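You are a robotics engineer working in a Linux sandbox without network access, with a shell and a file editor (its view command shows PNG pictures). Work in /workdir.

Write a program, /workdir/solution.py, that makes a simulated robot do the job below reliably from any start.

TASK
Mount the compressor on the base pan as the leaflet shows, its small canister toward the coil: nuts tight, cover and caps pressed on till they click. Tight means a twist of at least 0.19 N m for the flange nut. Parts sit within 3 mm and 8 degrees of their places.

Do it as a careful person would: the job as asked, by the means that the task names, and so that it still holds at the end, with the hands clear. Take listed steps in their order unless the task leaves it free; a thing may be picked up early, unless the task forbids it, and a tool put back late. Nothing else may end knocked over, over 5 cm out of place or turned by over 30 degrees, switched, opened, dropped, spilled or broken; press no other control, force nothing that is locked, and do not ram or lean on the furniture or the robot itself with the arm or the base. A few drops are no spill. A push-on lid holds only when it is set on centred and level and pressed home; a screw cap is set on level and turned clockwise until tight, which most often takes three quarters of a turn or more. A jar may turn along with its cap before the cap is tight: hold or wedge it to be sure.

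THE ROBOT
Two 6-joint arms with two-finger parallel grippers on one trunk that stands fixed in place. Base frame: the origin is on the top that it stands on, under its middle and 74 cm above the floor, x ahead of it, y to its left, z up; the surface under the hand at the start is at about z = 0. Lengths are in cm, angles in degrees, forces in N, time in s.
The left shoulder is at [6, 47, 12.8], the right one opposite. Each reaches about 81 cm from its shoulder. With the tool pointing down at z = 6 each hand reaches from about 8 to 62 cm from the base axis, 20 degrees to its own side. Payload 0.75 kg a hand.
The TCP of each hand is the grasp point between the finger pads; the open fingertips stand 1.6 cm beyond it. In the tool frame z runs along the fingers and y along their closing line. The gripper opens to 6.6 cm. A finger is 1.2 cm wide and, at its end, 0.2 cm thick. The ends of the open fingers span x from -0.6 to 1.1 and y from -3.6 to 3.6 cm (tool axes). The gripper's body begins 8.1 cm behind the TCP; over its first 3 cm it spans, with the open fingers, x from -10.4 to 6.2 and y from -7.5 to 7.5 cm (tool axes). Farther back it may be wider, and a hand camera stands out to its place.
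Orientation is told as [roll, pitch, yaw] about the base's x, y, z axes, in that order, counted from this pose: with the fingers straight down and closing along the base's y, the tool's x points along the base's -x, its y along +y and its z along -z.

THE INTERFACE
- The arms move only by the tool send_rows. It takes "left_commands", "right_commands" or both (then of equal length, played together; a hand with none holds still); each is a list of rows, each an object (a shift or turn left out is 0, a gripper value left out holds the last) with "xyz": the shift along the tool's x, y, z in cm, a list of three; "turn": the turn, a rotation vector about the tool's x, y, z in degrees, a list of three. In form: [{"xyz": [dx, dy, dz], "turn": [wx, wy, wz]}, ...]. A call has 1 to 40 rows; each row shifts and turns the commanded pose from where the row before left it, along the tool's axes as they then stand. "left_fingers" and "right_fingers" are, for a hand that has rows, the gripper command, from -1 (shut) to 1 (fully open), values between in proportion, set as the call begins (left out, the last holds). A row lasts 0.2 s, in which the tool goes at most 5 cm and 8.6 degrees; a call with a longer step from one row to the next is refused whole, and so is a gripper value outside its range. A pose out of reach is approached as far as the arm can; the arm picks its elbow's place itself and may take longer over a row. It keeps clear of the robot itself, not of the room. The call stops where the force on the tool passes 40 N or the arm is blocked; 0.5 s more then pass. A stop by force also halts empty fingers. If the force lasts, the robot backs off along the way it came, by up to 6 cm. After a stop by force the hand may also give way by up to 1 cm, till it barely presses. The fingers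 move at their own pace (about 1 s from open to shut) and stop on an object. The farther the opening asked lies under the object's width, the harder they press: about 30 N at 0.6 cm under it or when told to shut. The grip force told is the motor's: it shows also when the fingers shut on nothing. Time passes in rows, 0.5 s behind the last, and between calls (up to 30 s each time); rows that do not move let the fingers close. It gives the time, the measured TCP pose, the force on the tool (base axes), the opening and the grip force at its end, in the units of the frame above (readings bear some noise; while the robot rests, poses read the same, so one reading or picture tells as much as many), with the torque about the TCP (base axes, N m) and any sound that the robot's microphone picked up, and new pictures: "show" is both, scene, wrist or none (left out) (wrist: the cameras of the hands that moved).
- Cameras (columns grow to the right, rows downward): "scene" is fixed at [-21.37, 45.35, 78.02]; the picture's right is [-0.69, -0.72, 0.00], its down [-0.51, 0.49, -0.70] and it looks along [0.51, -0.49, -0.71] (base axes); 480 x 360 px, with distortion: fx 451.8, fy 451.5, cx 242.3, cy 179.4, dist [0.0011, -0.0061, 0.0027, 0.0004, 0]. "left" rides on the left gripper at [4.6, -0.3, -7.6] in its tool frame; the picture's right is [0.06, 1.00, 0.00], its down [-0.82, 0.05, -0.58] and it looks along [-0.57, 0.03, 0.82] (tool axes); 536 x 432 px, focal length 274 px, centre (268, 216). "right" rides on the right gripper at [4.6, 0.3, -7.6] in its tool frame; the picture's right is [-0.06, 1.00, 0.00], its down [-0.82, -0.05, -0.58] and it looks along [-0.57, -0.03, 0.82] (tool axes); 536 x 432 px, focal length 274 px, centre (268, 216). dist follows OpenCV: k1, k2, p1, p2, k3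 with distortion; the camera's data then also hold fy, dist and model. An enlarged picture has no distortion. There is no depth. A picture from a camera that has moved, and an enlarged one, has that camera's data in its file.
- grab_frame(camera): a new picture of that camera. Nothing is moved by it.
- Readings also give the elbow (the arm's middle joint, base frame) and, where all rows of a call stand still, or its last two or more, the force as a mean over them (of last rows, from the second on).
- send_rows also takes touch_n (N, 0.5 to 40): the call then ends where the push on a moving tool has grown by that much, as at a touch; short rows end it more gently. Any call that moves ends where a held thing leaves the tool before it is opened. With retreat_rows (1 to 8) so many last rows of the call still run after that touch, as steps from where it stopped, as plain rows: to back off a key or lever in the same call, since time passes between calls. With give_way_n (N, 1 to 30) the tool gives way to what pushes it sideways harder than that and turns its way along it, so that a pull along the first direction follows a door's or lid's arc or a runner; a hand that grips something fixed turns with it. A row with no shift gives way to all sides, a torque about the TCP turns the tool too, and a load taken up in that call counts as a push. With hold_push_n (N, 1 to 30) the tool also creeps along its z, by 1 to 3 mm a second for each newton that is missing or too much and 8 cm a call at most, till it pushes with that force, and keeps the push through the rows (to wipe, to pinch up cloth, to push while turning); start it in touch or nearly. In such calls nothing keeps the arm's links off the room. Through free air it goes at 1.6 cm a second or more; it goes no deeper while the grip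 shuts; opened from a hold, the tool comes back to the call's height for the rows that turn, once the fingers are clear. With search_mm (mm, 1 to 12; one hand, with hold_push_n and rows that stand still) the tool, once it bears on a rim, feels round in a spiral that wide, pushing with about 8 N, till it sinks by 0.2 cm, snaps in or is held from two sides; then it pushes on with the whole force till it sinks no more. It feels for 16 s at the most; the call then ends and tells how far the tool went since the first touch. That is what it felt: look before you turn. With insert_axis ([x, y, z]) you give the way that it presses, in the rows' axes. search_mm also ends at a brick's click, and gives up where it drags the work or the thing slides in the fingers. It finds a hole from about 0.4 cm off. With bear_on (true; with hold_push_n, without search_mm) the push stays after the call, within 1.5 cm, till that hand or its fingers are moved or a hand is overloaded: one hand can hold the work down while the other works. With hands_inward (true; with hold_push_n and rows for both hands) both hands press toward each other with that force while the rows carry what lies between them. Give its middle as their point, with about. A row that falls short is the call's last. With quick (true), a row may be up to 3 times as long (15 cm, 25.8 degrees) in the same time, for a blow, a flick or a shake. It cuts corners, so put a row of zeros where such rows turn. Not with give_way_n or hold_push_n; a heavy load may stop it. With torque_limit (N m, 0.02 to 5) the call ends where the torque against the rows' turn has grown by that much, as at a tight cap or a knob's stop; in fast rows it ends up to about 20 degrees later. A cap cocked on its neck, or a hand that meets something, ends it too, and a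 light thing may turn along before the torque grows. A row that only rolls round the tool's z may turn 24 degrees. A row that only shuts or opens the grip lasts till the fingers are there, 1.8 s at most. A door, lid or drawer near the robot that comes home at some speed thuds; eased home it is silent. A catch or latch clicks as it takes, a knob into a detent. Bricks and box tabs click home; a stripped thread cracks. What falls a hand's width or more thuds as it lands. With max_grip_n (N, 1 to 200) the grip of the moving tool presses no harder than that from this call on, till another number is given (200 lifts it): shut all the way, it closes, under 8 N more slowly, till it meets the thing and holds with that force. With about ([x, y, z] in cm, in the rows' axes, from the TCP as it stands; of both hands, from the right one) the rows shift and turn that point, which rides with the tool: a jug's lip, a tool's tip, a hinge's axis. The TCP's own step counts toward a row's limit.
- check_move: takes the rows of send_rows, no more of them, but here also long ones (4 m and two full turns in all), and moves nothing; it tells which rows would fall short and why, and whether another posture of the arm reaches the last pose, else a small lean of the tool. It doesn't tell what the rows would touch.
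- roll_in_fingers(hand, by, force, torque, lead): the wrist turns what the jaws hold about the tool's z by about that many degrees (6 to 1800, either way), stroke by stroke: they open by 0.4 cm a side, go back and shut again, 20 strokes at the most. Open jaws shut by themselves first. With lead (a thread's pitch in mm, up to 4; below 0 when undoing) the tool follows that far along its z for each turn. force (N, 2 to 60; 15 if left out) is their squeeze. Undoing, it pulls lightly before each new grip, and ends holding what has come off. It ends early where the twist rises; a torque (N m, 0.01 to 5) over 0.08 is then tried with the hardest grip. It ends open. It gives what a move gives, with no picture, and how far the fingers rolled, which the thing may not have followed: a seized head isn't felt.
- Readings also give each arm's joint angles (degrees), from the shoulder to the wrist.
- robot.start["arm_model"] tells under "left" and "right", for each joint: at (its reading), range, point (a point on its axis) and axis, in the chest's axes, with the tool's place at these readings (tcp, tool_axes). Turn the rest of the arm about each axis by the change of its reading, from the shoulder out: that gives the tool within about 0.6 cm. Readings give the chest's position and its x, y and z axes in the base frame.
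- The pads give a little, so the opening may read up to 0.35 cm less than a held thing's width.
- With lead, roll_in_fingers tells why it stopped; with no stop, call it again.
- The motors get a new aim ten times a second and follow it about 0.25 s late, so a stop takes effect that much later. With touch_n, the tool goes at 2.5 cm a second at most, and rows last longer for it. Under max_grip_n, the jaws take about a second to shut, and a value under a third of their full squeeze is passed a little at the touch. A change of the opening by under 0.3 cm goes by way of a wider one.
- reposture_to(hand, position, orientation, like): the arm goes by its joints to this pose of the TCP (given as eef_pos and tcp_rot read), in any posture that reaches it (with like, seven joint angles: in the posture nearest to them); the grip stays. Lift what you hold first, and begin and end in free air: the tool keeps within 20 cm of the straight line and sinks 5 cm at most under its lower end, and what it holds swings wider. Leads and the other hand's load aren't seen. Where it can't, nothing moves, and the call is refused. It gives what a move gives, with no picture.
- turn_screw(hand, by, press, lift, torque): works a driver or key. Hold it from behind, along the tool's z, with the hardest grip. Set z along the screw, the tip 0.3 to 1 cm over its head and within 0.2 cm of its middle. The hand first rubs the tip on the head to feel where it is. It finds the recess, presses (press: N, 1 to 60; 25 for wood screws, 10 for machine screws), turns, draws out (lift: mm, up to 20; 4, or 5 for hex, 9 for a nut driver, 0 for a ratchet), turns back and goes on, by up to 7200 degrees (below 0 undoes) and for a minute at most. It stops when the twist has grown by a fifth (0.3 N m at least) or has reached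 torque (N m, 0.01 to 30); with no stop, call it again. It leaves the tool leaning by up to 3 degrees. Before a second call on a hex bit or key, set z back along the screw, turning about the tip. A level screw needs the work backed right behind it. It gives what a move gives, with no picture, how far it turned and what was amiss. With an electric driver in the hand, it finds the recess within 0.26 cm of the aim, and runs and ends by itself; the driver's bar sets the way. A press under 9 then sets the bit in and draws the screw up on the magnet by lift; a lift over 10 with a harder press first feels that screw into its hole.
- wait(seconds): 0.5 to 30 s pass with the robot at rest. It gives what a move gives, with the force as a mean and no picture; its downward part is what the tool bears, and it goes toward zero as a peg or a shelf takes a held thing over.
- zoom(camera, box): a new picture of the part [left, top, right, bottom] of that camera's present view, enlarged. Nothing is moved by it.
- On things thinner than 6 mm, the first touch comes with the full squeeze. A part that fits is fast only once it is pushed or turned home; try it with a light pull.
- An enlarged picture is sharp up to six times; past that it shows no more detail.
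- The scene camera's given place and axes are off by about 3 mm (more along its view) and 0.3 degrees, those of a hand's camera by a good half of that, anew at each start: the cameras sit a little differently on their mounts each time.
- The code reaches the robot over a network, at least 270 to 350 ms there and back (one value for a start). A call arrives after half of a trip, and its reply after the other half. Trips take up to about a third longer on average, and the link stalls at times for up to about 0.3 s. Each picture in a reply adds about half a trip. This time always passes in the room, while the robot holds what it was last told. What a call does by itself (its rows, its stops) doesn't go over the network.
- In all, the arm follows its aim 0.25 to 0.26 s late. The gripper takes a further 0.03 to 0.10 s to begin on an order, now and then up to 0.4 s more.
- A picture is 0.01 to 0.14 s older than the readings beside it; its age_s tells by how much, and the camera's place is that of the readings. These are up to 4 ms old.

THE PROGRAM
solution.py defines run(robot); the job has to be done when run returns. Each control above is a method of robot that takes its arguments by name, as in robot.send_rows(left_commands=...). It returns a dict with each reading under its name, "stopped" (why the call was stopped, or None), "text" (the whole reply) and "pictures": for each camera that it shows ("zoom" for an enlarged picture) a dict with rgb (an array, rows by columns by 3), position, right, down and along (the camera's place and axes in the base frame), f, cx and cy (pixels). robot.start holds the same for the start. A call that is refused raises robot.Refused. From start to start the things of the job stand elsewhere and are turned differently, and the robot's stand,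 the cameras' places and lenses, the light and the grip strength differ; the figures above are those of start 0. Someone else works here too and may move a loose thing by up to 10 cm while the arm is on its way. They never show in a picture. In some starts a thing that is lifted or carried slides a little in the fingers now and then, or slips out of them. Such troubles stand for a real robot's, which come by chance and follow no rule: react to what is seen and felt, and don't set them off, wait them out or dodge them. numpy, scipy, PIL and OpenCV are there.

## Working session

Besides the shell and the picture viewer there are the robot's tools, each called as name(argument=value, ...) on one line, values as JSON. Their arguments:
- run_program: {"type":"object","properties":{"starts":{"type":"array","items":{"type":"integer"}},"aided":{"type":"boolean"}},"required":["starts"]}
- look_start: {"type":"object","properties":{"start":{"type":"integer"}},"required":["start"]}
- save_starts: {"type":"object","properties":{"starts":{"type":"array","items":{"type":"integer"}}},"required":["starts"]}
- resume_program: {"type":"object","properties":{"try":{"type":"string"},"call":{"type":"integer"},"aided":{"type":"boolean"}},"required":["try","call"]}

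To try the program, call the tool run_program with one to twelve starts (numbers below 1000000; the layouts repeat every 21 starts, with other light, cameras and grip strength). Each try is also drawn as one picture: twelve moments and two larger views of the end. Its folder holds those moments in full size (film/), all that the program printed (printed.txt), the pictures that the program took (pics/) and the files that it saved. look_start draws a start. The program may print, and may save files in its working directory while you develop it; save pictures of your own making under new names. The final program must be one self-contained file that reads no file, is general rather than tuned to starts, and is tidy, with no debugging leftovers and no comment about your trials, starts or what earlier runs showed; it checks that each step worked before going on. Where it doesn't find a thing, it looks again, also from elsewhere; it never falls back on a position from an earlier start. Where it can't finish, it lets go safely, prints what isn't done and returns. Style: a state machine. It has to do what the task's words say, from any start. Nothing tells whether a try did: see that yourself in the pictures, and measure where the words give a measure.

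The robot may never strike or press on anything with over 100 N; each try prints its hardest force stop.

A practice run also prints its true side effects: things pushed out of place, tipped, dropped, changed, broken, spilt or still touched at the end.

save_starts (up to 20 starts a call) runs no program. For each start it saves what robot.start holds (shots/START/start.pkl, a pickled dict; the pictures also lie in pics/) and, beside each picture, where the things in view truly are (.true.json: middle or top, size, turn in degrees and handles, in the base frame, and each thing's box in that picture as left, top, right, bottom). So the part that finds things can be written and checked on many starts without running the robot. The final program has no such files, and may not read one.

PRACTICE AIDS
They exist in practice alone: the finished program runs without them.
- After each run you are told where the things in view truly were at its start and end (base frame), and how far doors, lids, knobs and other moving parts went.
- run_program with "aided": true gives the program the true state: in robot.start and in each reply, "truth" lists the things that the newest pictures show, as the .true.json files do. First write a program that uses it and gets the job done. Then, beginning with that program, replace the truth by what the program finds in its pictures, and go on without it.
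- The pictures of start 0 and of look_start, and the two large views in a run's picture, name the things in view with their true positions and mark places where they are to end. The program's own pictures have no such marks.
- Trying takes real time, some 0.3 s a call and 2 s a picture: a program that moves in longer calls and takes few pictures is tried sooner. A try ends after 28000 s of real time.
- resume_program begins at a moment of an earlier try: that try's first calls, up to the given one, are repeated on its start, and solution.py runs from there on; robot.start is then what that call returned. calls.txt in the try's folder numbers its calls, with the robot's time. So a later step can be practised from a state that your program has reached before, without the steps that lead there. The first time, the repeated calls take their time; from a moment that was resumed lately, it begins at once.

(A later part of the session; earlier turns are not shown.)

View /workdir/tmp/m.png

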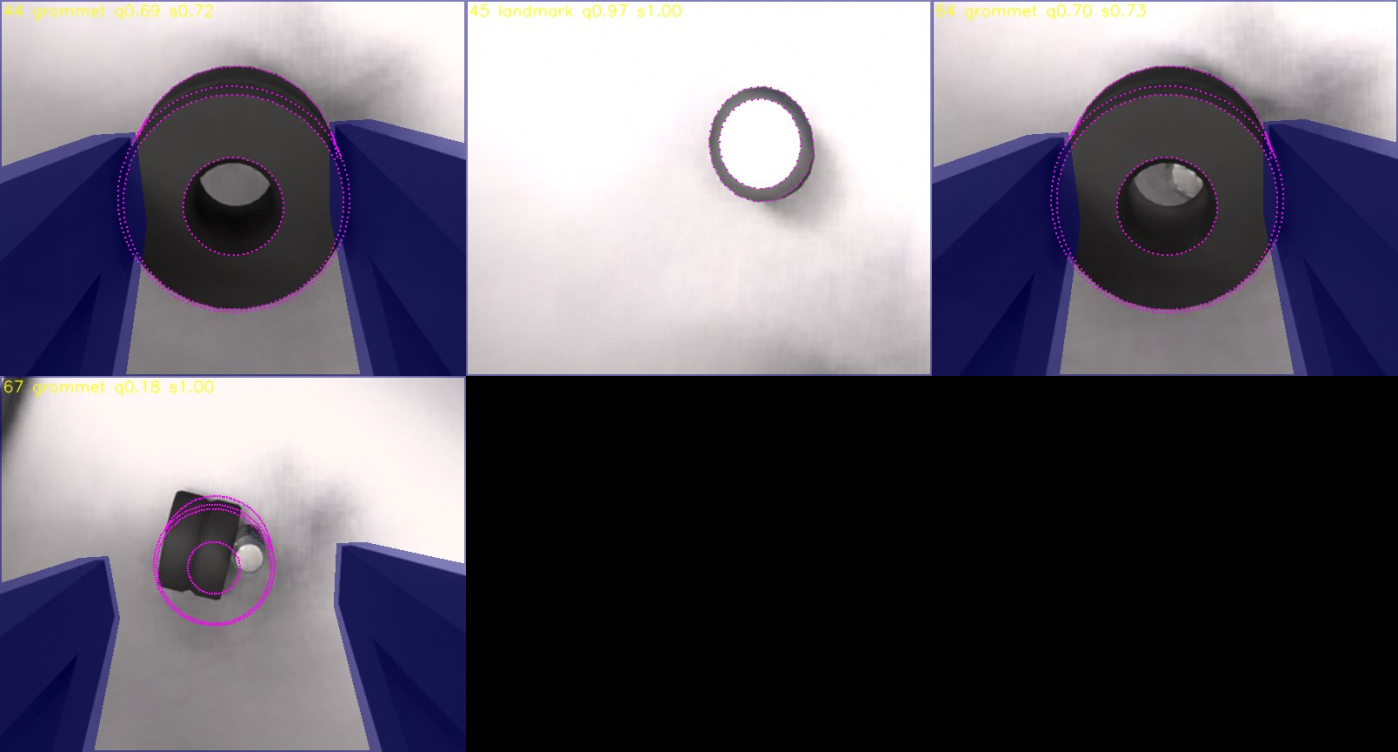

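```bash
cd /workdir && ls && wc -l src/*.py && cat src/a_geometry.py src/b_fit.py
```

```text
exp
old
pics
runs
shots
solution.py
src
start0
tmp
tools
  167 src/a_geometry.py
  222 src/b_fit.py
  137 src/c_models.py
  209 src/d_arm.py
   80 src/e_estimate.py
  271 src/f_scene.py
  192 src/g_plan.py
  197 src/h_job.py
 1475 total
"""Mounts a compressor on its base pan with two soft-jointed arms.

Lengths are in cm and angles in degrees, unless a name says otherwise. A pose is a 4 x 4 matrix.
The arms' readings are off by millimetres and degrees, so the program calibrates both arms from
its own pictures and measures each part and each seat from close by before it acts on them.
"""
import copy
import itertools
from dataclasses import dataclass, field

import cv2
import numpy as np
from scipy import ndimage
from scipy.linalg import block_diag
from scipy.spatial import ConvexHull

HANDS = ("left", "right")
UP = np.array([0.0, 0.0, 1.0])


# ---------------------------------------------------------------- poses

def rotation(vector):
    return cv2.Rodrigues(np.radians(np.asarray(vector, float)))[0]


def rotation_vector(matrix):
    skew = np.array([matrix[2, 1] - matrix[1, 2], matrix[0, 2] - matrix[2, 0], matrix[1, 0] - matrix[0, 1]]) / 2
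    sine, cosine = np.linalg.norm(skew), (np.trace(matrix[:3, :3]) - 1) / 2
    if cosine < -0.9:
        return np.degrees(cv2.Rodrigues(np.array(matrix[:3, :3]))[0].ravel())
    return skew * np.degrees(np.arctan2(sine, cosine) / max(sine, 1e-15))


def frame(place=(0, 0, 0), axes=np.eye(3)):
    pose = np.eye(4)
    pose[:3, :3], pose[:3, 3] = axes[:3, :3], place
    return pose


def shift(x=0.0, y=0.0, z=0.0):
    return frame((x, y, z))


def turn(x=0.0, y=0.0, z=0.0):
    return frame(axes=rotation((x, y, z)))


def inverse(pose):
    return frame(-pose[:3, 3] @ pose[:3, :3], pose[:3, :3].T)


def apply(pose, points):
    return np.asarray(points, float) @ pose[:3, :3].T + pose[:3, 3]


def small_pose(step):
    """The pose for a step of three shifts and a rotation vector."""
    return frame(step[:3], rotation(step[3:]))


def step_of(pose):
    return np.r_[pose[:3, 3], rotation_vector(pose)]


def nudge(pose, step):
    """A pose shifted along, and turned in its place about, the axes that it is given in."""
    return frame(pose[:3, 3] + step[:3], rotation(step[3:]) @ pose[:3, :3])


def gap(start, end):
    """The nudge that leads from one pose to another."""
    return np.r_[end[:3, 3] - start[:3, 3], rotation_vector(end[:3, :3] @ start[:3, :3].T)]


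def twice(pose):
    """The matrix that carries a step from a pose's axes into those that the pose is given in."""
    return np.kron(np.eye(2), pose[:3, :3])


def wrap(angle, period=360.0):
    return (angle + period / 2) % period - period / 2


def bearing(vector):
    return np.degrees(np.arctan2(vector[1], vector[0]))


def yaw_of(pose):
    return bearing(pose[:3, 0])


def tilt_of(pose):
    return np.degrees(np.arccos(np.clip(pose[2, 2], -1, 1)))


def upright(place, yaw=0.0):
    return frame(place, rotation((0, 0, yaw)))


def apart(a, b):
    """The distance between two places as seen from above."""
    return float(np.hypot(a[0] - b[0], a[1] - b[1]))


def camera_of(picture):
    left, _, right = np.linalg.svd(np.array([picture["right"], picture["down"], picture["along"]]).T)
    return frame(picture["position"], left @ right)


def circle(radius, z=0.0, x=0.0, y=0.0, count=20):
    angles = np.arange(count) * 2 * np.pi / count
    return np.c_[x + radius * np.cos(angles), y + radius * np.sin(angles), np.full(count, z)]


def rectangle(x0, x1, y0, y1, z):
    return np.array([[x0, y0, z], [x1, y0, z], [x1, y1, z], [x0, y1, z]], float)


def cylinder(radius, z0, z1, x=0.0, y=0.0, count=16):
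    return np.r_[circle(radius, z0, x, y, count), circle(radius, z1, x, y, count)]


def box(x0, x1, y0, y1, z0, z1):
    return np.r_[rectangle(x0, x1, y0, y1, z0), rectangle(x0, x1, y0, y1, z1)]


def swollen(corners, margin):
    return (corners[:, None] + box(*(-margin, margin) * 3)).reshape(-1, 3)


def skin(corners, spacing):
    """Points all over the surface of a convex body."""
    count = int(2 * np.ptp(corners, axis=0).max() / spacing) + 1
    shares = np.array([(i, j, count - i - j) for i in range(count + 1) for j in range(count + 1 - i)]) / count
    points = (shares @ corners[ConvexHull(corners).simplices]).reshape(-1, 3)
    return np.r_[corners, points[np.unique(np.rint(points / spacing), axis=0, return_index=True)[1]]]


class Solid:
    """A convex body, given by its corners."""

    def __init__(self, corners):
        hull = ConvexHull(corners)
        self.corners, self.planes = hull.points[hull.vertices], np.unique(hull.equations.round(6), axis=0)
        self.middle = self.corners.mean(axis=0)
        self.radius = np.linalg.norm(self.corners - self.middle, axis=1).max()

    def at(self, pose):
        moved, normals = copy.copy(self), self.planes[:, :3] @ pose[:3, :3].T
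        moved.corners, moved.middle = apply(pose, self.corners), apply(pose, self.middle)
        moved.planes = np.c_[normals, self.planes[:, 3] - normals @ pose[:3, 3]]
        return moved

    def distance(self, points):
        """A lower bound of each point's distance; it is below zero inside."""
        return (points @ self.planes[:, :3].T + self.planes[:, 3]).max(axis=-1)

    def hides(self, points, eye, margin=-0.02):
        start = points @ self.planes[:, :3].T + self.planes[:, 3] - margin
        slope = (eye - points) @ self.planes[:, :3].T
        crossing = -start / np.where(slope == 0, 1e-12, slope)
        enter = np.where(slope < 0, crossing, 0).max(axis=1)
        leave = np.where(slope >= 0, crossing, 1).min(axis=1)
        return enter < leave


# ---------------------------------------------------------------- fitting shapes to pictures

class Shape:
    """The edges by which a thing shows in a picture, and the solids that it is made of."""

    def __init__(self, spacing=0.1):
        self.spacing = spacing
        self.points, self.tangents = np.zeros((0, 3)), np.zeros((0, 3))
        self.barrels, self.solids = [], []

    def add(self, points, tangents):
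        self.points, self.tangents = np.r_[self.points, points], np.r_[self.tangents, tangents]
        return self

    def ring(self, radius, z, x=0.0, y=0.0):
        count = max(16, int(2 * np.pi * radius / self.spacing))
        return self.add(circle(radius, z, x, y, count), np.cross(UP, circle(1.0, count=count)))

    def line(self, start, end):
        start, way = np.array(start, float), np.subtract(end, start)
        length = np.linalg.norm(way)
        count = max(3, int(length / self.spacing))
        return self.add(start + np.outer((np.arange(count) + 1) / (count + 1), way), np.tile(way / length, (count, 1)))

    def loop(self, corners):
        for start, end in zip(corners, np.roll(corners, 1, axis=0)):
            self.line(start, end)
        return self

    def barrel(self, radius, z0, z1, x=0.0, y=0.0):
        """An upright cylinder that shows by its two sides."""
        self.barrels.append((radius, z0, z1, x, y))
        return self.solid(cylinder(radius, z0, z1, x, y))

    def solid(self, corners):
        self.solids.append(Solid(corners))
        return self

    def edges(self, eye):
        """The points and tangents of the edges that are seen from a place."""
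        points, tangents = [self.points], [self.tangents]
        for radius, z0, z1, x, y in self.barrels:
            heights = np.linspace(z0, z1, max(3, int((z1 - z0) / self.spacing / 2)) + 2)[1:-1]
            distance = apart(eye, (x, y))
            for side in (-1, 1) if distance > radius + 0.12 * abs(eye[2] - z1) else ():
                angle = np.arctan2(eye[1] - y, eye[0] - x) + side * np.arccos(radius / distance)
                points.append([x + radius * np.cos(angle), y + radius * np.sin(angle), 0] + np.outer(heights, UP))
                tangents.append(np.tile(UP, (len(heights), 1)))
        points, tangents = np.concatenate(points), np.concatenate(tangents)
        seen = np.ones(len(points), bool)
        for solid in self.solids:
            seen &= ~solid.hides(points, eye)
        return points[seen], tangents[seen]


@dataclass
class Stance:
    """How an arm stood when its camera took a picture."""
    arm: "Arm"
    joints: np.ndarray
    load: float

    @property
    def camera(self):
        return self.arm.true_frames(self.joints, self.load)[-1] @ self.arm.mount


class View(Stance):
    """A picture of a hand's camera, with what is known to stand in front of things in it."""

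    def __init__(self, picture, arm):
        super().__init__(arm, arm.joints_in(picture), arm.load)
        self.stance = Stance(arm, self.joints, self.load)
        self.rgb = np.asarray(picture["rgb"], np.float32)
        self.smooth = cv2.GaussianBlur(self.rgb, (0, 0), 0.8)
        self.f, self.centre = picture["f"], np.array([picture["cx"], picture["cy"]]) - 0.5
        self.clear = np.zeros(self.rgb.shape[:2], np.uint8)
        self.clear[2:-2, 2:-2] = 1
        self.blockers = []

    def project(self, points):
        return self.centre + self.f * points[..., :2] / np.maximum(points[..., 2:], 0.3)

    def on_level(self, pixels, z):
        """Where the rays of some pixels come down to a height."""
        flat, camera = (np.asarray(pixels, float) - self.centre) / self.f, self.camera
        rays = np.concatenate([flat, np.ones_like(flat[..., :1])], axis=-1) @ camera[:3, :3].T
        return camera[:3, 3] + rays * (z - camera[2, 3]) / np.minimum(rays[..., 2:], -1e-3)

    def hide(self, corners):
        """Masks a convex body, given by its corners in the camera's frame."""
        ahead, behind = corners[corners[:, 2] > 0.5], corners[corners[:, 2] <= 0.5][:, None]
        if len(ahead):
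            cut = ahead + (behind - ahead) * (0.5 - ahead[:, 2:]) / (behind - ahead)[..., 2:]
            pixels = self.project(np.r_[ahead, cut.reshape(-1, 3)])
            cv2.fillConvexPoly(self.clear, cv2.convexHull(pixels.round().astype(np.int32)), 0)

    @staticmethod
    def at(image, pixels):
        index = np.rint(pixels).astype(int)
        return image[index[..., 1].clip(0, image.shape[0] - 1), index[..., 0].clip(0, image.shape[1] - 1)]

    def trace(self, shape, pose):
        """A shape's edges at a pose in the camera's frame: points, pixels and normals."""
        points, tangents = shape.edges(inverse(pose)[:3, 3])
        points, tangents = apply(pose, points), tangents @ pose[:3, :3].T
        seen = points[:, 2] > 1
        for solid in self.blockers:
            seen &= ~solid.hides(points, np.zeros(3), 0.06)
        pixels = self.project(points[seen])
        along = self.project(points[seen] + 0.01 * tangents[seen]) - pixels
        return points[seen], pixels, along[:, ::-1] * (1, -1) / (np.linalg.norm(along, axis=1, keepdims=True) + 1e-12)

    def edge_maps(self, cell):
        """How much each pixel looks like an edge, for each of twelve directions."""
        blur = max(0.8, cell / 2)
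        image = cv2.GaussianBlur(self.rgb, (0, 0), blur)
        gx, gy = (cv2.Sobel(image, cv2.CV_32F, *axis) * (blur + 0.5) / 8 for axis in ((1, 0), (0, 1)))
        xx, xy, yy = ((a * b).sum(axis=2) for a, b in ((gx, gx), (gx, gy), (gy, gy)))
        maps = []
        for angle in np.arange(12) * np.pi / 12:
            c, s = np.float32(np.cos(angle)), np.float32(np.sin(angle))
            share = (c * c * xx + 2 * c * s * xy + s * s * yy) / (xx + yy + 1e-3)
            maps.append(np.where(self.clear, share ** 4 * (xx + yy) / (xx + yy + 60), np.float32(0.25)))
        return np.array(maps)

    def variants(self, shape, pose, steps, cell):
        """Those of some nudges of a pose that differ in more than their place in the picture."""
        marks = shape.points[::1 + len(shape.points) // 20]
        ray, poses, looks = apply(pose, marks).mean(axis=0), [], np.full((1, len(marks), 2), np.inf)
        for step in steps:
            variant = nudge(pose, step)
            middle = apply(variant, marks).mean(axis=0)
            variant = frame(ray * (middle @ ray) / (ray @ ray) - middle) @ variant
            look = self.project(apply(variant, marks))
            if np.square(looks - look).mean(axis=(1, 2)).min() > cell ** 2:
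                poses, looks = poses + [variant], np.r_[looks, [look]]
        return poses

    def search(self, shape, guesses, covariance, keep):
        """Slides variants of each guess across the picture; gives the best matches, each with its guess."""
        steps = np.random.default_rng(0).multivariate_normal(np.zeros(6), 1.5 * covariance, 20 + 400 // len(guesses))
        steps[0] = 0
        scatter = self.project(np.array([apply(nudge(guesses[0], step), shape.points.mean(axis=0)) for step in steps]))
        span = np.clip(2.5 * scatter.std(axis=0).max(), 3, 150)
        cell = max(1.0, span / 18)
        ticks = np.arange(-np.ceil(span / cell), np.ceil(span / cell) + 1) * cell
        offsets = np.stack(np.meshgrid(ticks, ticks), axis=-1).reshape(-1, 2)
        maps, found = self.edge_maps(cell), []
        for guess in guesses:
            for pose in self.variants(shape, guess, steps, cell):
                points, pixels, normals = self.trace(shape, pose)
                if len(points) < 8:
                    continue
                some = slice(None, None, 1 + len(points) // 150)
                layer = np.rint(np.arctan2(normals[some, 1], normals[some, 0]) * 12 / np.pi).astype(int) % 12
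                index = np.rint(pixels[some] + offsets[:, None]).astype(int)
                scores = maps[layer, index[..., 1].clip(0, maps.shape[1] - 1), index[..., 0].clip(0, maps.shape[2] - 1)]
                scores = scores.mean(axis=1) - 0.03 * (offsets ** 2).sum(axis=1) / span ** 2
                found.append((scores.max(), shift(*offsets[scores.argmax()] * points[:, 2].mean() / self.f) @ pose, guess))
        return [match[1:] for match in sorted(found, key=lambda match: -match[0])[:keep]]

    def nearest_edges(self, pixels, normals, reach):
        """How far along its normal each pixel lies from an edge, and how clear that edge is."""
        steps = np.arange(-reach - 2, reach + 3)
        along = normals[:, ::-1] * (1, -1)
        profile = 0
        for side in (-1.5, 0, 1.5):
            grid = (pixels + side * along)[:, None] + steps[:, None] * normals[:, None]
            profile = profile + cv2.remap(self.smooth, grid.astype(np.float32), None, cv2.INTER_LINEAR,
                                          borderMode=cv2.BORDER_REPLICATE) / 3
        slope = np.linalg.norm(profile[:, 2:] - profile[:, :-2], axis=2) / 2
        before, here, after = slope[:, :-2], slope[:, 1:-1], slope[:, 2:]
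        merit = (here >= before) * (here > after) * np.sqrt(here) * np.exp(-(steps[2:-2] / reach) ** 2)
        best = np.arange(len(pixels)), merit.argmax(axis=1)
        bend = np.minimum(before[best] - 2 * here[best] + after[best], -1e-6)
        offsets = steps[2:-2][best[1]] + np.clip((before[best] - after[best]) / (2 * bend), -0.5, 0.5)
        return offsets, (merit[best] > 0) * here[best] ** 2 / (here[best] ** 2 + 9)

    def refine(self, shape, pose, guess, covariance):
        """Draws a pose onto the picture's edges, while its covariance holds it to the guess."""
        firmness = np.linalg.inv(covariance)
        scale = self.f / max(apply(pose, shape.points.mean(axis=0))[2], 3)
        noise = max(0.5, 0.009 * scale)
        for width in (10, 7, 5, 4, 3, 3, 3):
            points, pixels, normals = self.trace(shape, pose)
            shown = self.at(self.clear, pixels) > 0
            if shown.sum() < 8:
                return Fit(self.stance, pose, guess)
            points, pixels, normals = points[shown], pixels[shown], normals[shown]
            offsets, clarity = self.nearest_edges(pixels, normals, int(np.ceil(width * noise)))
            pull = np.c_[normals, -(normals * points[:, :2]).sum(axis=1) / points[:, 2]] * self.f / points[:, 2:]
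            slopes = np.c_[pull, np.radians(np.cross(points - pose[:3, 3], pull))]
            worth = min(1.0, 30 / len(points), shape.spacing * scale / 3) / noise ** 2
            strain, step = firmness @ gap(pose, guess), np.zeros(6)
            for _ in range(5):
                weights = worth * clarity / (1 + ((offsets - slopes @ step) / (0.35 * width * noise)) ** 2) ** 2
                normal, right = slopes.T @ (weights[:, None] * slopes), slopes.T @ (weights * offsets)
                step = np.linalg.solve(normal + firmness, right + strain)
            pose = nudge(pose, step)
        quality = np.mean(clarity * (np.abs(offsets - slopes @ step) < 2 * noise))
        whole = len(shape.edges(inverse(pose)[:3, 3])[0])
        return Fit(self.stance, pose, guess, quality, len(points) / max(whole, len(points)), normal, right - normal @ step)

    def fit(self, shape, guesses, covariance, keep=4):
        """The best fit of a shape near any of some poses in the camera's frame."""
        fits = [self.refine(shape, pose, guess, covariance) for pose, guess in self.search(shape, guesses, covariance, keep)]
        return max(fits, key=lambda fit: fit.quality * np.sqrt(fit.shown), default=Fit(self.stance, guesses[0], guesses[0]))


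@dataclass
class Fit:
    """A shape's pose in a camera's frame, with the normal equations that the edges give for it."""
    stance: Stance
    pose: np.ndarray
    guess: np.ndarray
    quality: float = 0.0
    shown: float = 0.0
    normal: np.ndarray = None
    right: np.ndarray = None
```

```bash
cd /workdir && cat src/c_models.py src/d_arm.py
```

```text
# ---------------------------------------------------------------- the things of the job

FEET = [apply(turn(z=angle), (5.8, 0, 0)) for angle in (60, 180, 300)]
STUDS = [foot + (-2, 0, 0) for foot in FEET]
PAN_FLOOR, STUD_TOP, FOOT_THICKNESS, PIPE_TOP = 0.3, 3.2, 0.26, 12.8
SHELL_PIPE, CANISTER_PIPE = 1.93, 4.66
FINGERTIP = 1.65
PINCH = np.array([0.25, 0.0, FINGERTIP - 0.45])


def pan_shape():
    shape = Shape(0.25).loop(rectangle(-10, 10, -12, 12, 0)).loop(rectangle(-10, 10, -12, 12, 1.4))
    shape.loop(rectangle(-9.71, 9.71, -11.71, 11.71, 1.4)).solid(box(-10, 10, -12, 12, 0, PAN_FLOOR))
    for wall in ((-10, -9.71, -12, 12), (9.71, 10, -12, 12), (-10, 10, -12, -11.71), (-10, 10, 11.71, 12)):
        shape.solid(box(*wall, 0, 1.4))
    shape.loop(rectangle(7, 9.5, -9.7, 9.7, 7.55)).line((7, -9.7, 0.57), (7, 9.7, 0.57))
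    shape.solid(box(7, 9.5, -9.7, 9.7, 0.57, 7.55)).solid(box(7.9, 8.6, -11.2, 11.2, 1, 7))
    for x, y, _ in STUDS:
        shape.barrel(0.395, PAN_FLOOR, 3.0, x, y)
    return shape


def studs_shape(studs):
    shape = Shape(0.05)
    for x, y, _ in studs:
        shape.ring(0.305, STUD_TOP, x, y).ring(0.395, 3.0, x, y).barrel(0.395, PAN_FLOOR, 3.0, x, y)
    return shape


def crown_shape():
    """The compressor's top: its terminal block and both pipes."""
    shape = Shape(0.1).barrel(2.77, 7.7, 8.87).ring(2.77, 8.87)
    shape.loop(rectangle(-1.71, 0.5, -2.05, 2.05, 9.77)).solid(box(-1.71, 0.5, -2.05, 2.05, 8.9, 9.77))
    shape.ring(0.97, 10.09, -0.6, 0.9).ring(0.69, 10.0, -0.6, -1.15).solid(cylinder(0.4, 10.3, 10.9, -0.6, -1.15, 6))
    for x, radius in ((SHELL_PIPE, 0.39), (CANISTER_PIPE, 0.485)):
        shape.ring(radius - 0.15, PIPE_TOP, x).barrel(radius, 9.4, PIPE_TOP - 0.15, x)
    return shape


def compressor_shape():
    shape = crown_shape().ring(2.83, FOOT_THICKNESS).barrel(2.71, 0.5, 7.4).barrel(1.36, 4, 8.3, CANISTER_PIPE)
    for x, y, _ in FEET:
        leg = turn(z=bearing((x, y)))
        shape.ring(0.5, FOOT_THICKNESS, x, y).ring(1.28, FOOT_THICKNESS, x, y)
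        shape.solid(cylinder(1.28, 0, FOOT_THICKNESS, x, y)).solid(apply(leg, box(0, 4.95, -0.85, 0.85, 0, FOOT_THICKNESS + 0.05)))
        for side in (-0.9, 0.9):
            shape.line(*apply(leg, [(2.9, side, FOOT_THICKNESS), (4.7, side, FOOT_THICKNESS)]))
    return shape


def rack_shape():
    shape = Shape(0.2).loop(rectangle(-1.8, 1.8, -7.5, 7.5, 0.8)).solid(box(-1.8, 1.8, -7.5, 7.5, 0, 0.8))
    for y in (-5, 0, 5):
        shape.solid(cylinder(0.35, 0.8, 1.45, 0, y))
    return shape


def drum_shape(radius, top_radius, foot, shoulder, height):
    return Shape(0.05).ring(radius, foot).barrel(radius, foot, shoulder).ring(radius, shoulder).ring(top_radius, height)


def nut_shape():
    shape = Shape(0.05).ring(0.874, 0.15).loop(circle(0.74, 0.94, count=6)).ring(0.45, 1.0)
    return shape.solid(cylinder(0.74, 0, 0.94, count=6)).solid(cylinder(0.874, 0, 0.15))


def cover_shape():
    bottom, top = rectangle(-1.48, 1.48, -2.42, 2.42, 0), rectangle(-1.48, 1.48, -2.42, 2.42, 2.34)
    shape = Shape(0.1).loop(bottom).loop(top).solid(np.r_[bottom, top])
    for start, end in zip(bottom, top):
        shape.line(start, end)
    return shape


def fingers_shape(width):
    shape = Shape(0.05)
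    for side in (-1, 1):
        def place(x, y, z):
            return x, side * (width / 2 + 0.02 + y), z

        shape.line(place(-0.226, 0, FINGERTIP), place(0.729, 0, FINGERTIP))
        shape.line(place(-0.226, 0, FINGERTIP), place(-1.274, 0.269, -1.5))
        shape.line(place(0.729, 0.33, FINGERTIP), place(1.285, 1.4, -1))
    return shape


def finger_corners(width):
    """The corners of the convex pieces of both fingers, in the tool's frame."""
    tip, knuckle = rectangle(-0.25, 0.76, 0, 0.36, FINGERTIP), rectangle(-1.85, 1.8, 0.3, 2.3, -3)
    root, slide = rectangle(-2.9, 2.7, 0.55, 2.7, -4.7), rectangle(-2.9, 2.7, 0.55, 2.7, -7)
    return [piece * (1, side, 1) + (0, side * width / 2, 0)
            for piece in (np.r_[tip, knuckle], np.r_[knuckle, root, slide]) for side in (-1, 1)]


@dataclass(eq=False)
class Kind:
    """A kind of part. Its frame has its origin under its middle."""
    name: str
    shape: Shape
    colour: str
    width: float
    height: float
    hold: float
    period: float = 0.0
    load: float = 0.0


GROMMET = Kind("grommet", drum_shape(1.187, 1.12, 0.1, 1.52, 1.6).ring(0.51, 1.6), "dark", 2.37, 1.6, 0.5)
NUT = Kind("flange nut", nut_shape(), "brass", 1.3, 1.0, 0.32, 60)
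PROTECTOR = Kind("overload protector", drum_shape(0.734, 0.66, 0.02, 1.27, 1.4), "pale", 1.47, 1.4, 0.58)
BLUE_CAP = Kind("blue cap", drum_shape(0.81, 0.71, 0, 1.39, 1.49), "blue", 1.62, 1.5, 0.5)
RED_CAP = Kind("red cap", drum_shape(0.71, 0.61, 0, 1.39, 1.49), "red", 1.42, 1.5, 0.5)
COVER = Kind("terminal cover", cover_shape(), "pale", 4.85, 2.4, 1.0, 180)
COMPRESSOR = Kind("compressor", compressor_shape(), "dark", 5.45, PIPE_TOP, 6.3, 360, 4.0)
PAN = Kind("base pan", pan_shape(), "pale", 24, 7.8, 0, 360)
RACK = Kind("nut rack", rack_shape(), "pale", 15, 1.45, 0, 180)


@dataclass(eq=False)
class Seat:
    """Where a part belongs, in its host's frame. It first meets the host at the mouth's height above that."""
    kind: Kind
    host: Kind
    pose: np.ndarray
    mouth: float = 0.0
    landmark: Shape = None


SEATS = [*(Seat(GROMMET, PAN, frame(stud + PAN_FLOOR * UP), 2.9, studs_shape([stud])) for stud in STUDS),
         Seat(COMPRESSOR, PAN, shift(-2, 0, 1.9), 1.3, studs_shape(STUDS)),
         *(Seat(NUT, PAN, frame(stud + 2.16 * UP), 1.04, studs_shape([stud])) for stud in STUDS),
         Seat(PROTECTOR, COMPRESSOR, shift(-0.6, 0.9, 9.77), 0.32, crown_shape()),
         Seat(COVER, COMPRESSOR, shift(-0.6, 0, 8.87), 0.9, crown_shape()),
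         Seat(BLUE_CAP, COMPRESSOR, shift(CANISTER_PIPE, 0, 11.5), 1.3, crown_shape()),
         Seat(RED_CAP, COMPRESSOR, shift(SHELL_PIPE, 0, 11.5), 1.3, crown_shape())]


# ---------------------------------------------------------------- the arms

SHOULDERS = {"left": np.array([6.0, 47.0, 12.76]), "right": np.array([6.0, -47.0, 12.76])}
LINKS = ((0, 0, 0), (0, 0, 0), (6, 0, 30), (0, 0, 30), (0, 0, 0), (0, 0, 0))
JOINT_AXES = (2, 1, 1, 2, 1, 2)
HAND_LENGTH = 19.94
STIFFNESS = np.radians([43, 265, 227, 78, 37, 10.4])  # N m for each degree that a joint's command leads
JOINT_RANGE = np.array([[-170, -100, 26, -120, 12, -171], [170, 68, 172, 120, 124, 171]])
# What may be amiss with an arm: its joints' zeros, its stand, its hand, its sag and its sag under a load.
ERROR_SPREAD = np.r_[1.2, 0.6, 0.6, 3.5, 2.5, 3.5, 0.7, 0.7, 0.4, 0.15, 0.15, 0.01,
                     0.06, 0.06, 0.1, 0.2, 0.2, 0.01, 0.2, 0.2, 0.3, 0.08, 0.08, 0.13]


def joint_frames(joints):
    """The frames of the six joints and of the tool, counted from the shoulder."""
    frames = [np.eye(4)]
    for link, axis, angle in zip(LINKS, JOINT_AXES, joints):
        frames.append(frames[-1] @ frame(link, rotation(np.eye(3)[axis] * angle)))
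    return frames[1:] + [frames[-1] @ shift(z=HAND_LENGTH)]


def joints_at(tool):
    """The joint angles for a tool pose counted from the shoulder; beyond reach the arm points to it."""
    wrist = tool[:3, 3] - HAND_LENGTH * tool[:3, 2]
    upper, lower, crank = np.linalg.norm(LINKS[2]), LINKS[3][2], np.arctan2(LINKS[2][0], LINKS[2][2])
    bend = np.arccos(np.clip((wrist @ wrist - upper ** 2 - lower ** 2) / (2 * upper * lower), -1, 0.985))
    stoop = np.arctan2(np.hypot(*wrist[:2]), wrist[2]) - np.arctan2(lower * np.sin(bend), upper + lower * np.cos(bend))
    hand = (rotation((0, 0, bearing(wrist))) @ rotation((0, np.degrees(stoop + bend), 0))).T @ tool[:3, :3]
    return np.degrees([np.arctan2(wrist[1], wrist[0]), stoop - crank, bend + crank, np.arctan2(hand[1, 2], hand[0, 2]),
                       np.arccos(np.clip(hand[2, 2], -1, 1)), np.arctan2(hand[2, 1], -hand[2, 0])])


def sag_at(joints, load):
    """How far each joint hangs beyond its command under the arm's weight and a load."""
    frames = joint_frames(joints)
    levers = np.diff([frames[index][:3, 3] @ frames[0][:3, 0] for index in (1, 2, 3, 6)]) / 30
    sag = np.zeros(6)
    sag[[1, 2, 4]] = np.array([[0.85, 0.71, 0.33], [0, 0.47, 0.07], [0, 0, 0.57]]) @ levers
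    sag[[1, 2, 4]] += 0.3 * load * np.cumsum(levers[::-1])[::-1] / STIFFNESS[[1, 2, 4]]
    return sag


def play_at(joints, load):
    """How far each joint's command must lead before friction lets the joint move."""
    return np.array([0.32, 0.055 + 0.57 * sag_at(joints, load)[1], 0.57, 0.12, 0.14, 0.3])


def rows_through(poses):
    """Rows that lead from the first pose through the others, in the figures that the robot keeps."""
    rows, reached = [], poses[0]
    for pose in poses[1:]:
        step = step_of(inverse(reached) @ pose)
        rows.append({"xyz": step[:3].round(2).tolist(), "turn": step[3:].round(1).tolist()})
        reached = reached @ small_pose(rows[-1]["xyz"] + rows[-1]["turn"])
    return rows


def poses_along(start, end, pace):
    """The tool's poses after each row of an even move of the joints."""
    for count in itertools.count(1):
        poses = [joint_frames(joints)[-1] for joints in np.linspace(start, end, count + 1)]
        steps = np.array([step_of(inverse(before) @ after) for before, after in zip(poses, poses[1:])])
        if (np.linalg.norm(steps.reshape(-1, 2, 3), axis=2) < (pace, 8.2)).all():
            return poses[1:]


class Arm:
    """One arm: its readings, its errors as far as they are known, and the slack that friction leaves."""

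    def __init__(self, robot, hand):
        self.robot, self.hand, self.shoulder = robot, hand, SHOULDERS[hand]
        self.errors = np.zeros(len(ERROR_SPREAD))
        self.lead = self.slack = np.zeros(6)
        self.load, self.held = 0.0, None
        self.read(robot.start)
        self.read_mount()

    def read(self, reply):
        roll, pitch, yaw = reply[f"{self.hand}_tcp_rot"]
        place = np.array(reply[f"{self.hand}_eef_pos"]) - self.shoulder
        self.joints = joints_at(upright(place, yaw) @ turn(y=pitch) @ turn(x=roll) @ turn(y=180))
        self.width, self.reply = reply[f"{self.hand}_gripper_width"], reply

    def read_mount(self):
        """Takes the camera's place on the hand, as the robot tells it, from the last reply."""
        picture = self.reply["pictures"][self.hand]
        self.lens = picture["f"], np.array([picture["cx"], picture["cy"]]), np.array(picture["rgb"].shape[1::-1])
        self.told_mount = inverse(frame(self.shoulder) @ joint_frames(self.joints)[-1]) @ camera_of(picture)
        self.mount = self.told_mount

    def held_solids(self):
        return self.held.kind.shape.solids if self.held else []

    def joints_in(self, picture):
        return joints_at(frame(-self.shoulder) @ camera_of(picture) @ inverse(self.told_mount))

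    @staticmethod
    def bending(joints, load):
        """How far each joint gives way for a unit of each of the six errors of sag."""
        levers = np.sin(np.radians(np.cumsum(joints[[1, 2, 4]]) + (11, 0, 0)))
        own, borne = np.cumsum((levers * (1, 0.5, 0.15))[::-1])[::-1], np.cumsum(levers[::-1])[::-1] * load
        bending = np.zeros((6, 6))
        bending[[1, 2, 4]] = np.c_[np.diag(own), np.diag(borne)]
        return bending

    def true_frames(self, joints, load):
        stand = frame(self.shoulder) @ small_pose(self.errors[6:12])
        frames = joint_frames(joints + self.errors[:6] + self.bending(joints, load) @ self.errors[18:])
        return [stand @ pose for pose in frames[:-1] + [frames[-1] @ small_pose(self.errors[12:18])]]

    def slopes(self, joints, load, point):
        """How each error nudges a frame at a point that rides with the hand."""
        frames = self.true_frames(joints, load)

        def about(pose):
            axes = pose[:3, :3]
            return np.block([[axes, np.radians(np.cross(axes.T, point - pose[:3, 3]).T)], [np.zeros((3, 3)), axes]])

        by_joint = np.array([about(pose)[:, 3 + axis] for pose, axis in zip(frames, JOINT_AXES)]).T
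        return np.c_[by_joint, about(frame(self.shoulder)), about(frames[-1]), by_joint @ self.bending(joints, load)]

    @property
    def tool(self):
        return self.true_frames(self.joints, self.load)[-1]

    def joints_for(self, tool):
        """The readings at which the tool truly has a pose."""
        stand = frame(self.shoulder) @ small_pose(self.errors[6:12])
        joints = joints_at(inverse(stand) @ tool @ inverse(small_pose(self.errors[12:18]))) - self.errors[:6]
        return joints - self.bending(joints, self.load) @ self.errors[18:]

    def line(self, start, end):
        """The joint angles along a straight line."""
        step = step_of(inverse(start) @ end)
        count = 1 + int(max(np.linalg.norm(step[:3]) / 1.5, np.linalg.norm(step[3:]) / 7))
        return [self.joints_for(start @ small_pose(step * share)) for share in np.linspace(0, 1, count + 1)[1:]]

    @property
    def play(self):
        return play_at(self.joints, self.load)

    @property
    def command(self):
        """The joint angles that the motors are taken to aim at."""
        return self.joints - sag_at(self.joints, self.load) + self.slack

    def send(self, poses, **options):
        """Leads the command through poses; tells whether all rows ran."""
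        rows = rows_through([joint_frames(self.command)[-1]] + poses)
        for first in range(0, len(rows), 40):
            self.read(self.robot.send_rows(**{f"{self.hand}_commands": rows[first:first + 40]}, **options))
            if self.reply["stopped"] or "out of reach" in self.reply["text"]:
                self.lead = self.slack = np.zeros(6)
                return False
        ahead = joints_at(poses[-1]) + sag_at(self.joints, self.load) - self.joints
        self.lead, self.slack = self.lead - self.slack + ahead, np.clip(ahead, -self.play, self.play)
        return True

    def follow(self, path, pace=3.0, **options):
        """Goes through joint angles at up to so many cm a row."""
        poses, command, slack, play = [], self.command, self.slack, play_at(path[-1], self.load)
        for before, after in zip([self.joints] + path, path):
            slack = np.clip(slack + after - before, -play, play)
            start, command = command, after - sag_at(after, self.load) + slack
            poses += poses_along(start, command, pace)
        if not self.send(poses, **options):
            return False
        self.slack = slack
        return True

    def glide(self, way, pace=0.5, **options):
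        """Shifts the tool without turning it, with the further shift that takes up the joints' play."""
        start, command = joint_frames(self.joints)[-1][:3, 3], joint_frames(self.command)[-1]
        poses, joints, play = [], self.joints, self.play
        for goal in np.linspace(start, start + way, 2 + int(np.linalg.norm(way) / pace))[1:]:
            for _ in range(12):
                aim = joints_at(command) + sag_at(joints, self.load)
                reached = np.clip(joints, aim - play, aim + play)
                command = frame(0.8 * (goal - joint_frames(reached)[-1][:3, 3])) @ command
            poses, joints = poses + [command], reached
        return self.send(poses, **options)

    def settle(self, point, place, within=0.05):
        """Brings a point of the tool's frame to a place; gives how far off it stays."""
        for _ in range(8):
            miss = place - apply(self.tool, point)
            if np.linalg.norm(miss * (1, 1, 0.4)) < within or not self.glide(miss):
                break
        return np.linalg.norm(place - apply(self.tool, point))

    def open(self, width, **options):
        options[f"{self.hand}_fingers"] = float(np.clip(width / 3.3 - 1, -1, 1))
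        self.send([joint_frames(self.command)[-1]] * 2, **options)

    def set_lead(self, lead, rows=3):
        commands = self.command + np.linspace(0, lead - self.lead, rows + 1)[1:]
        done = self.send([joint_frames(command)[-1] for command in commands])
        self.slack = np.clip(self.lead, -self.play, self.play)
        return done

    def push(self, point, force):
        """Strains the joints just so that a point of the tool's frame pushes with a force."""
        torques = np.degrees(force @ self.slopes(self.joints, self.load, apply(self.tool, point))[:3, :6]) / 100
        return self.set_lead(torques / STIFFNESS + np.tanh(torques / 0.5) * self.play)

    def relax(self):
        return self.set_lead(np.zeros(6))
```

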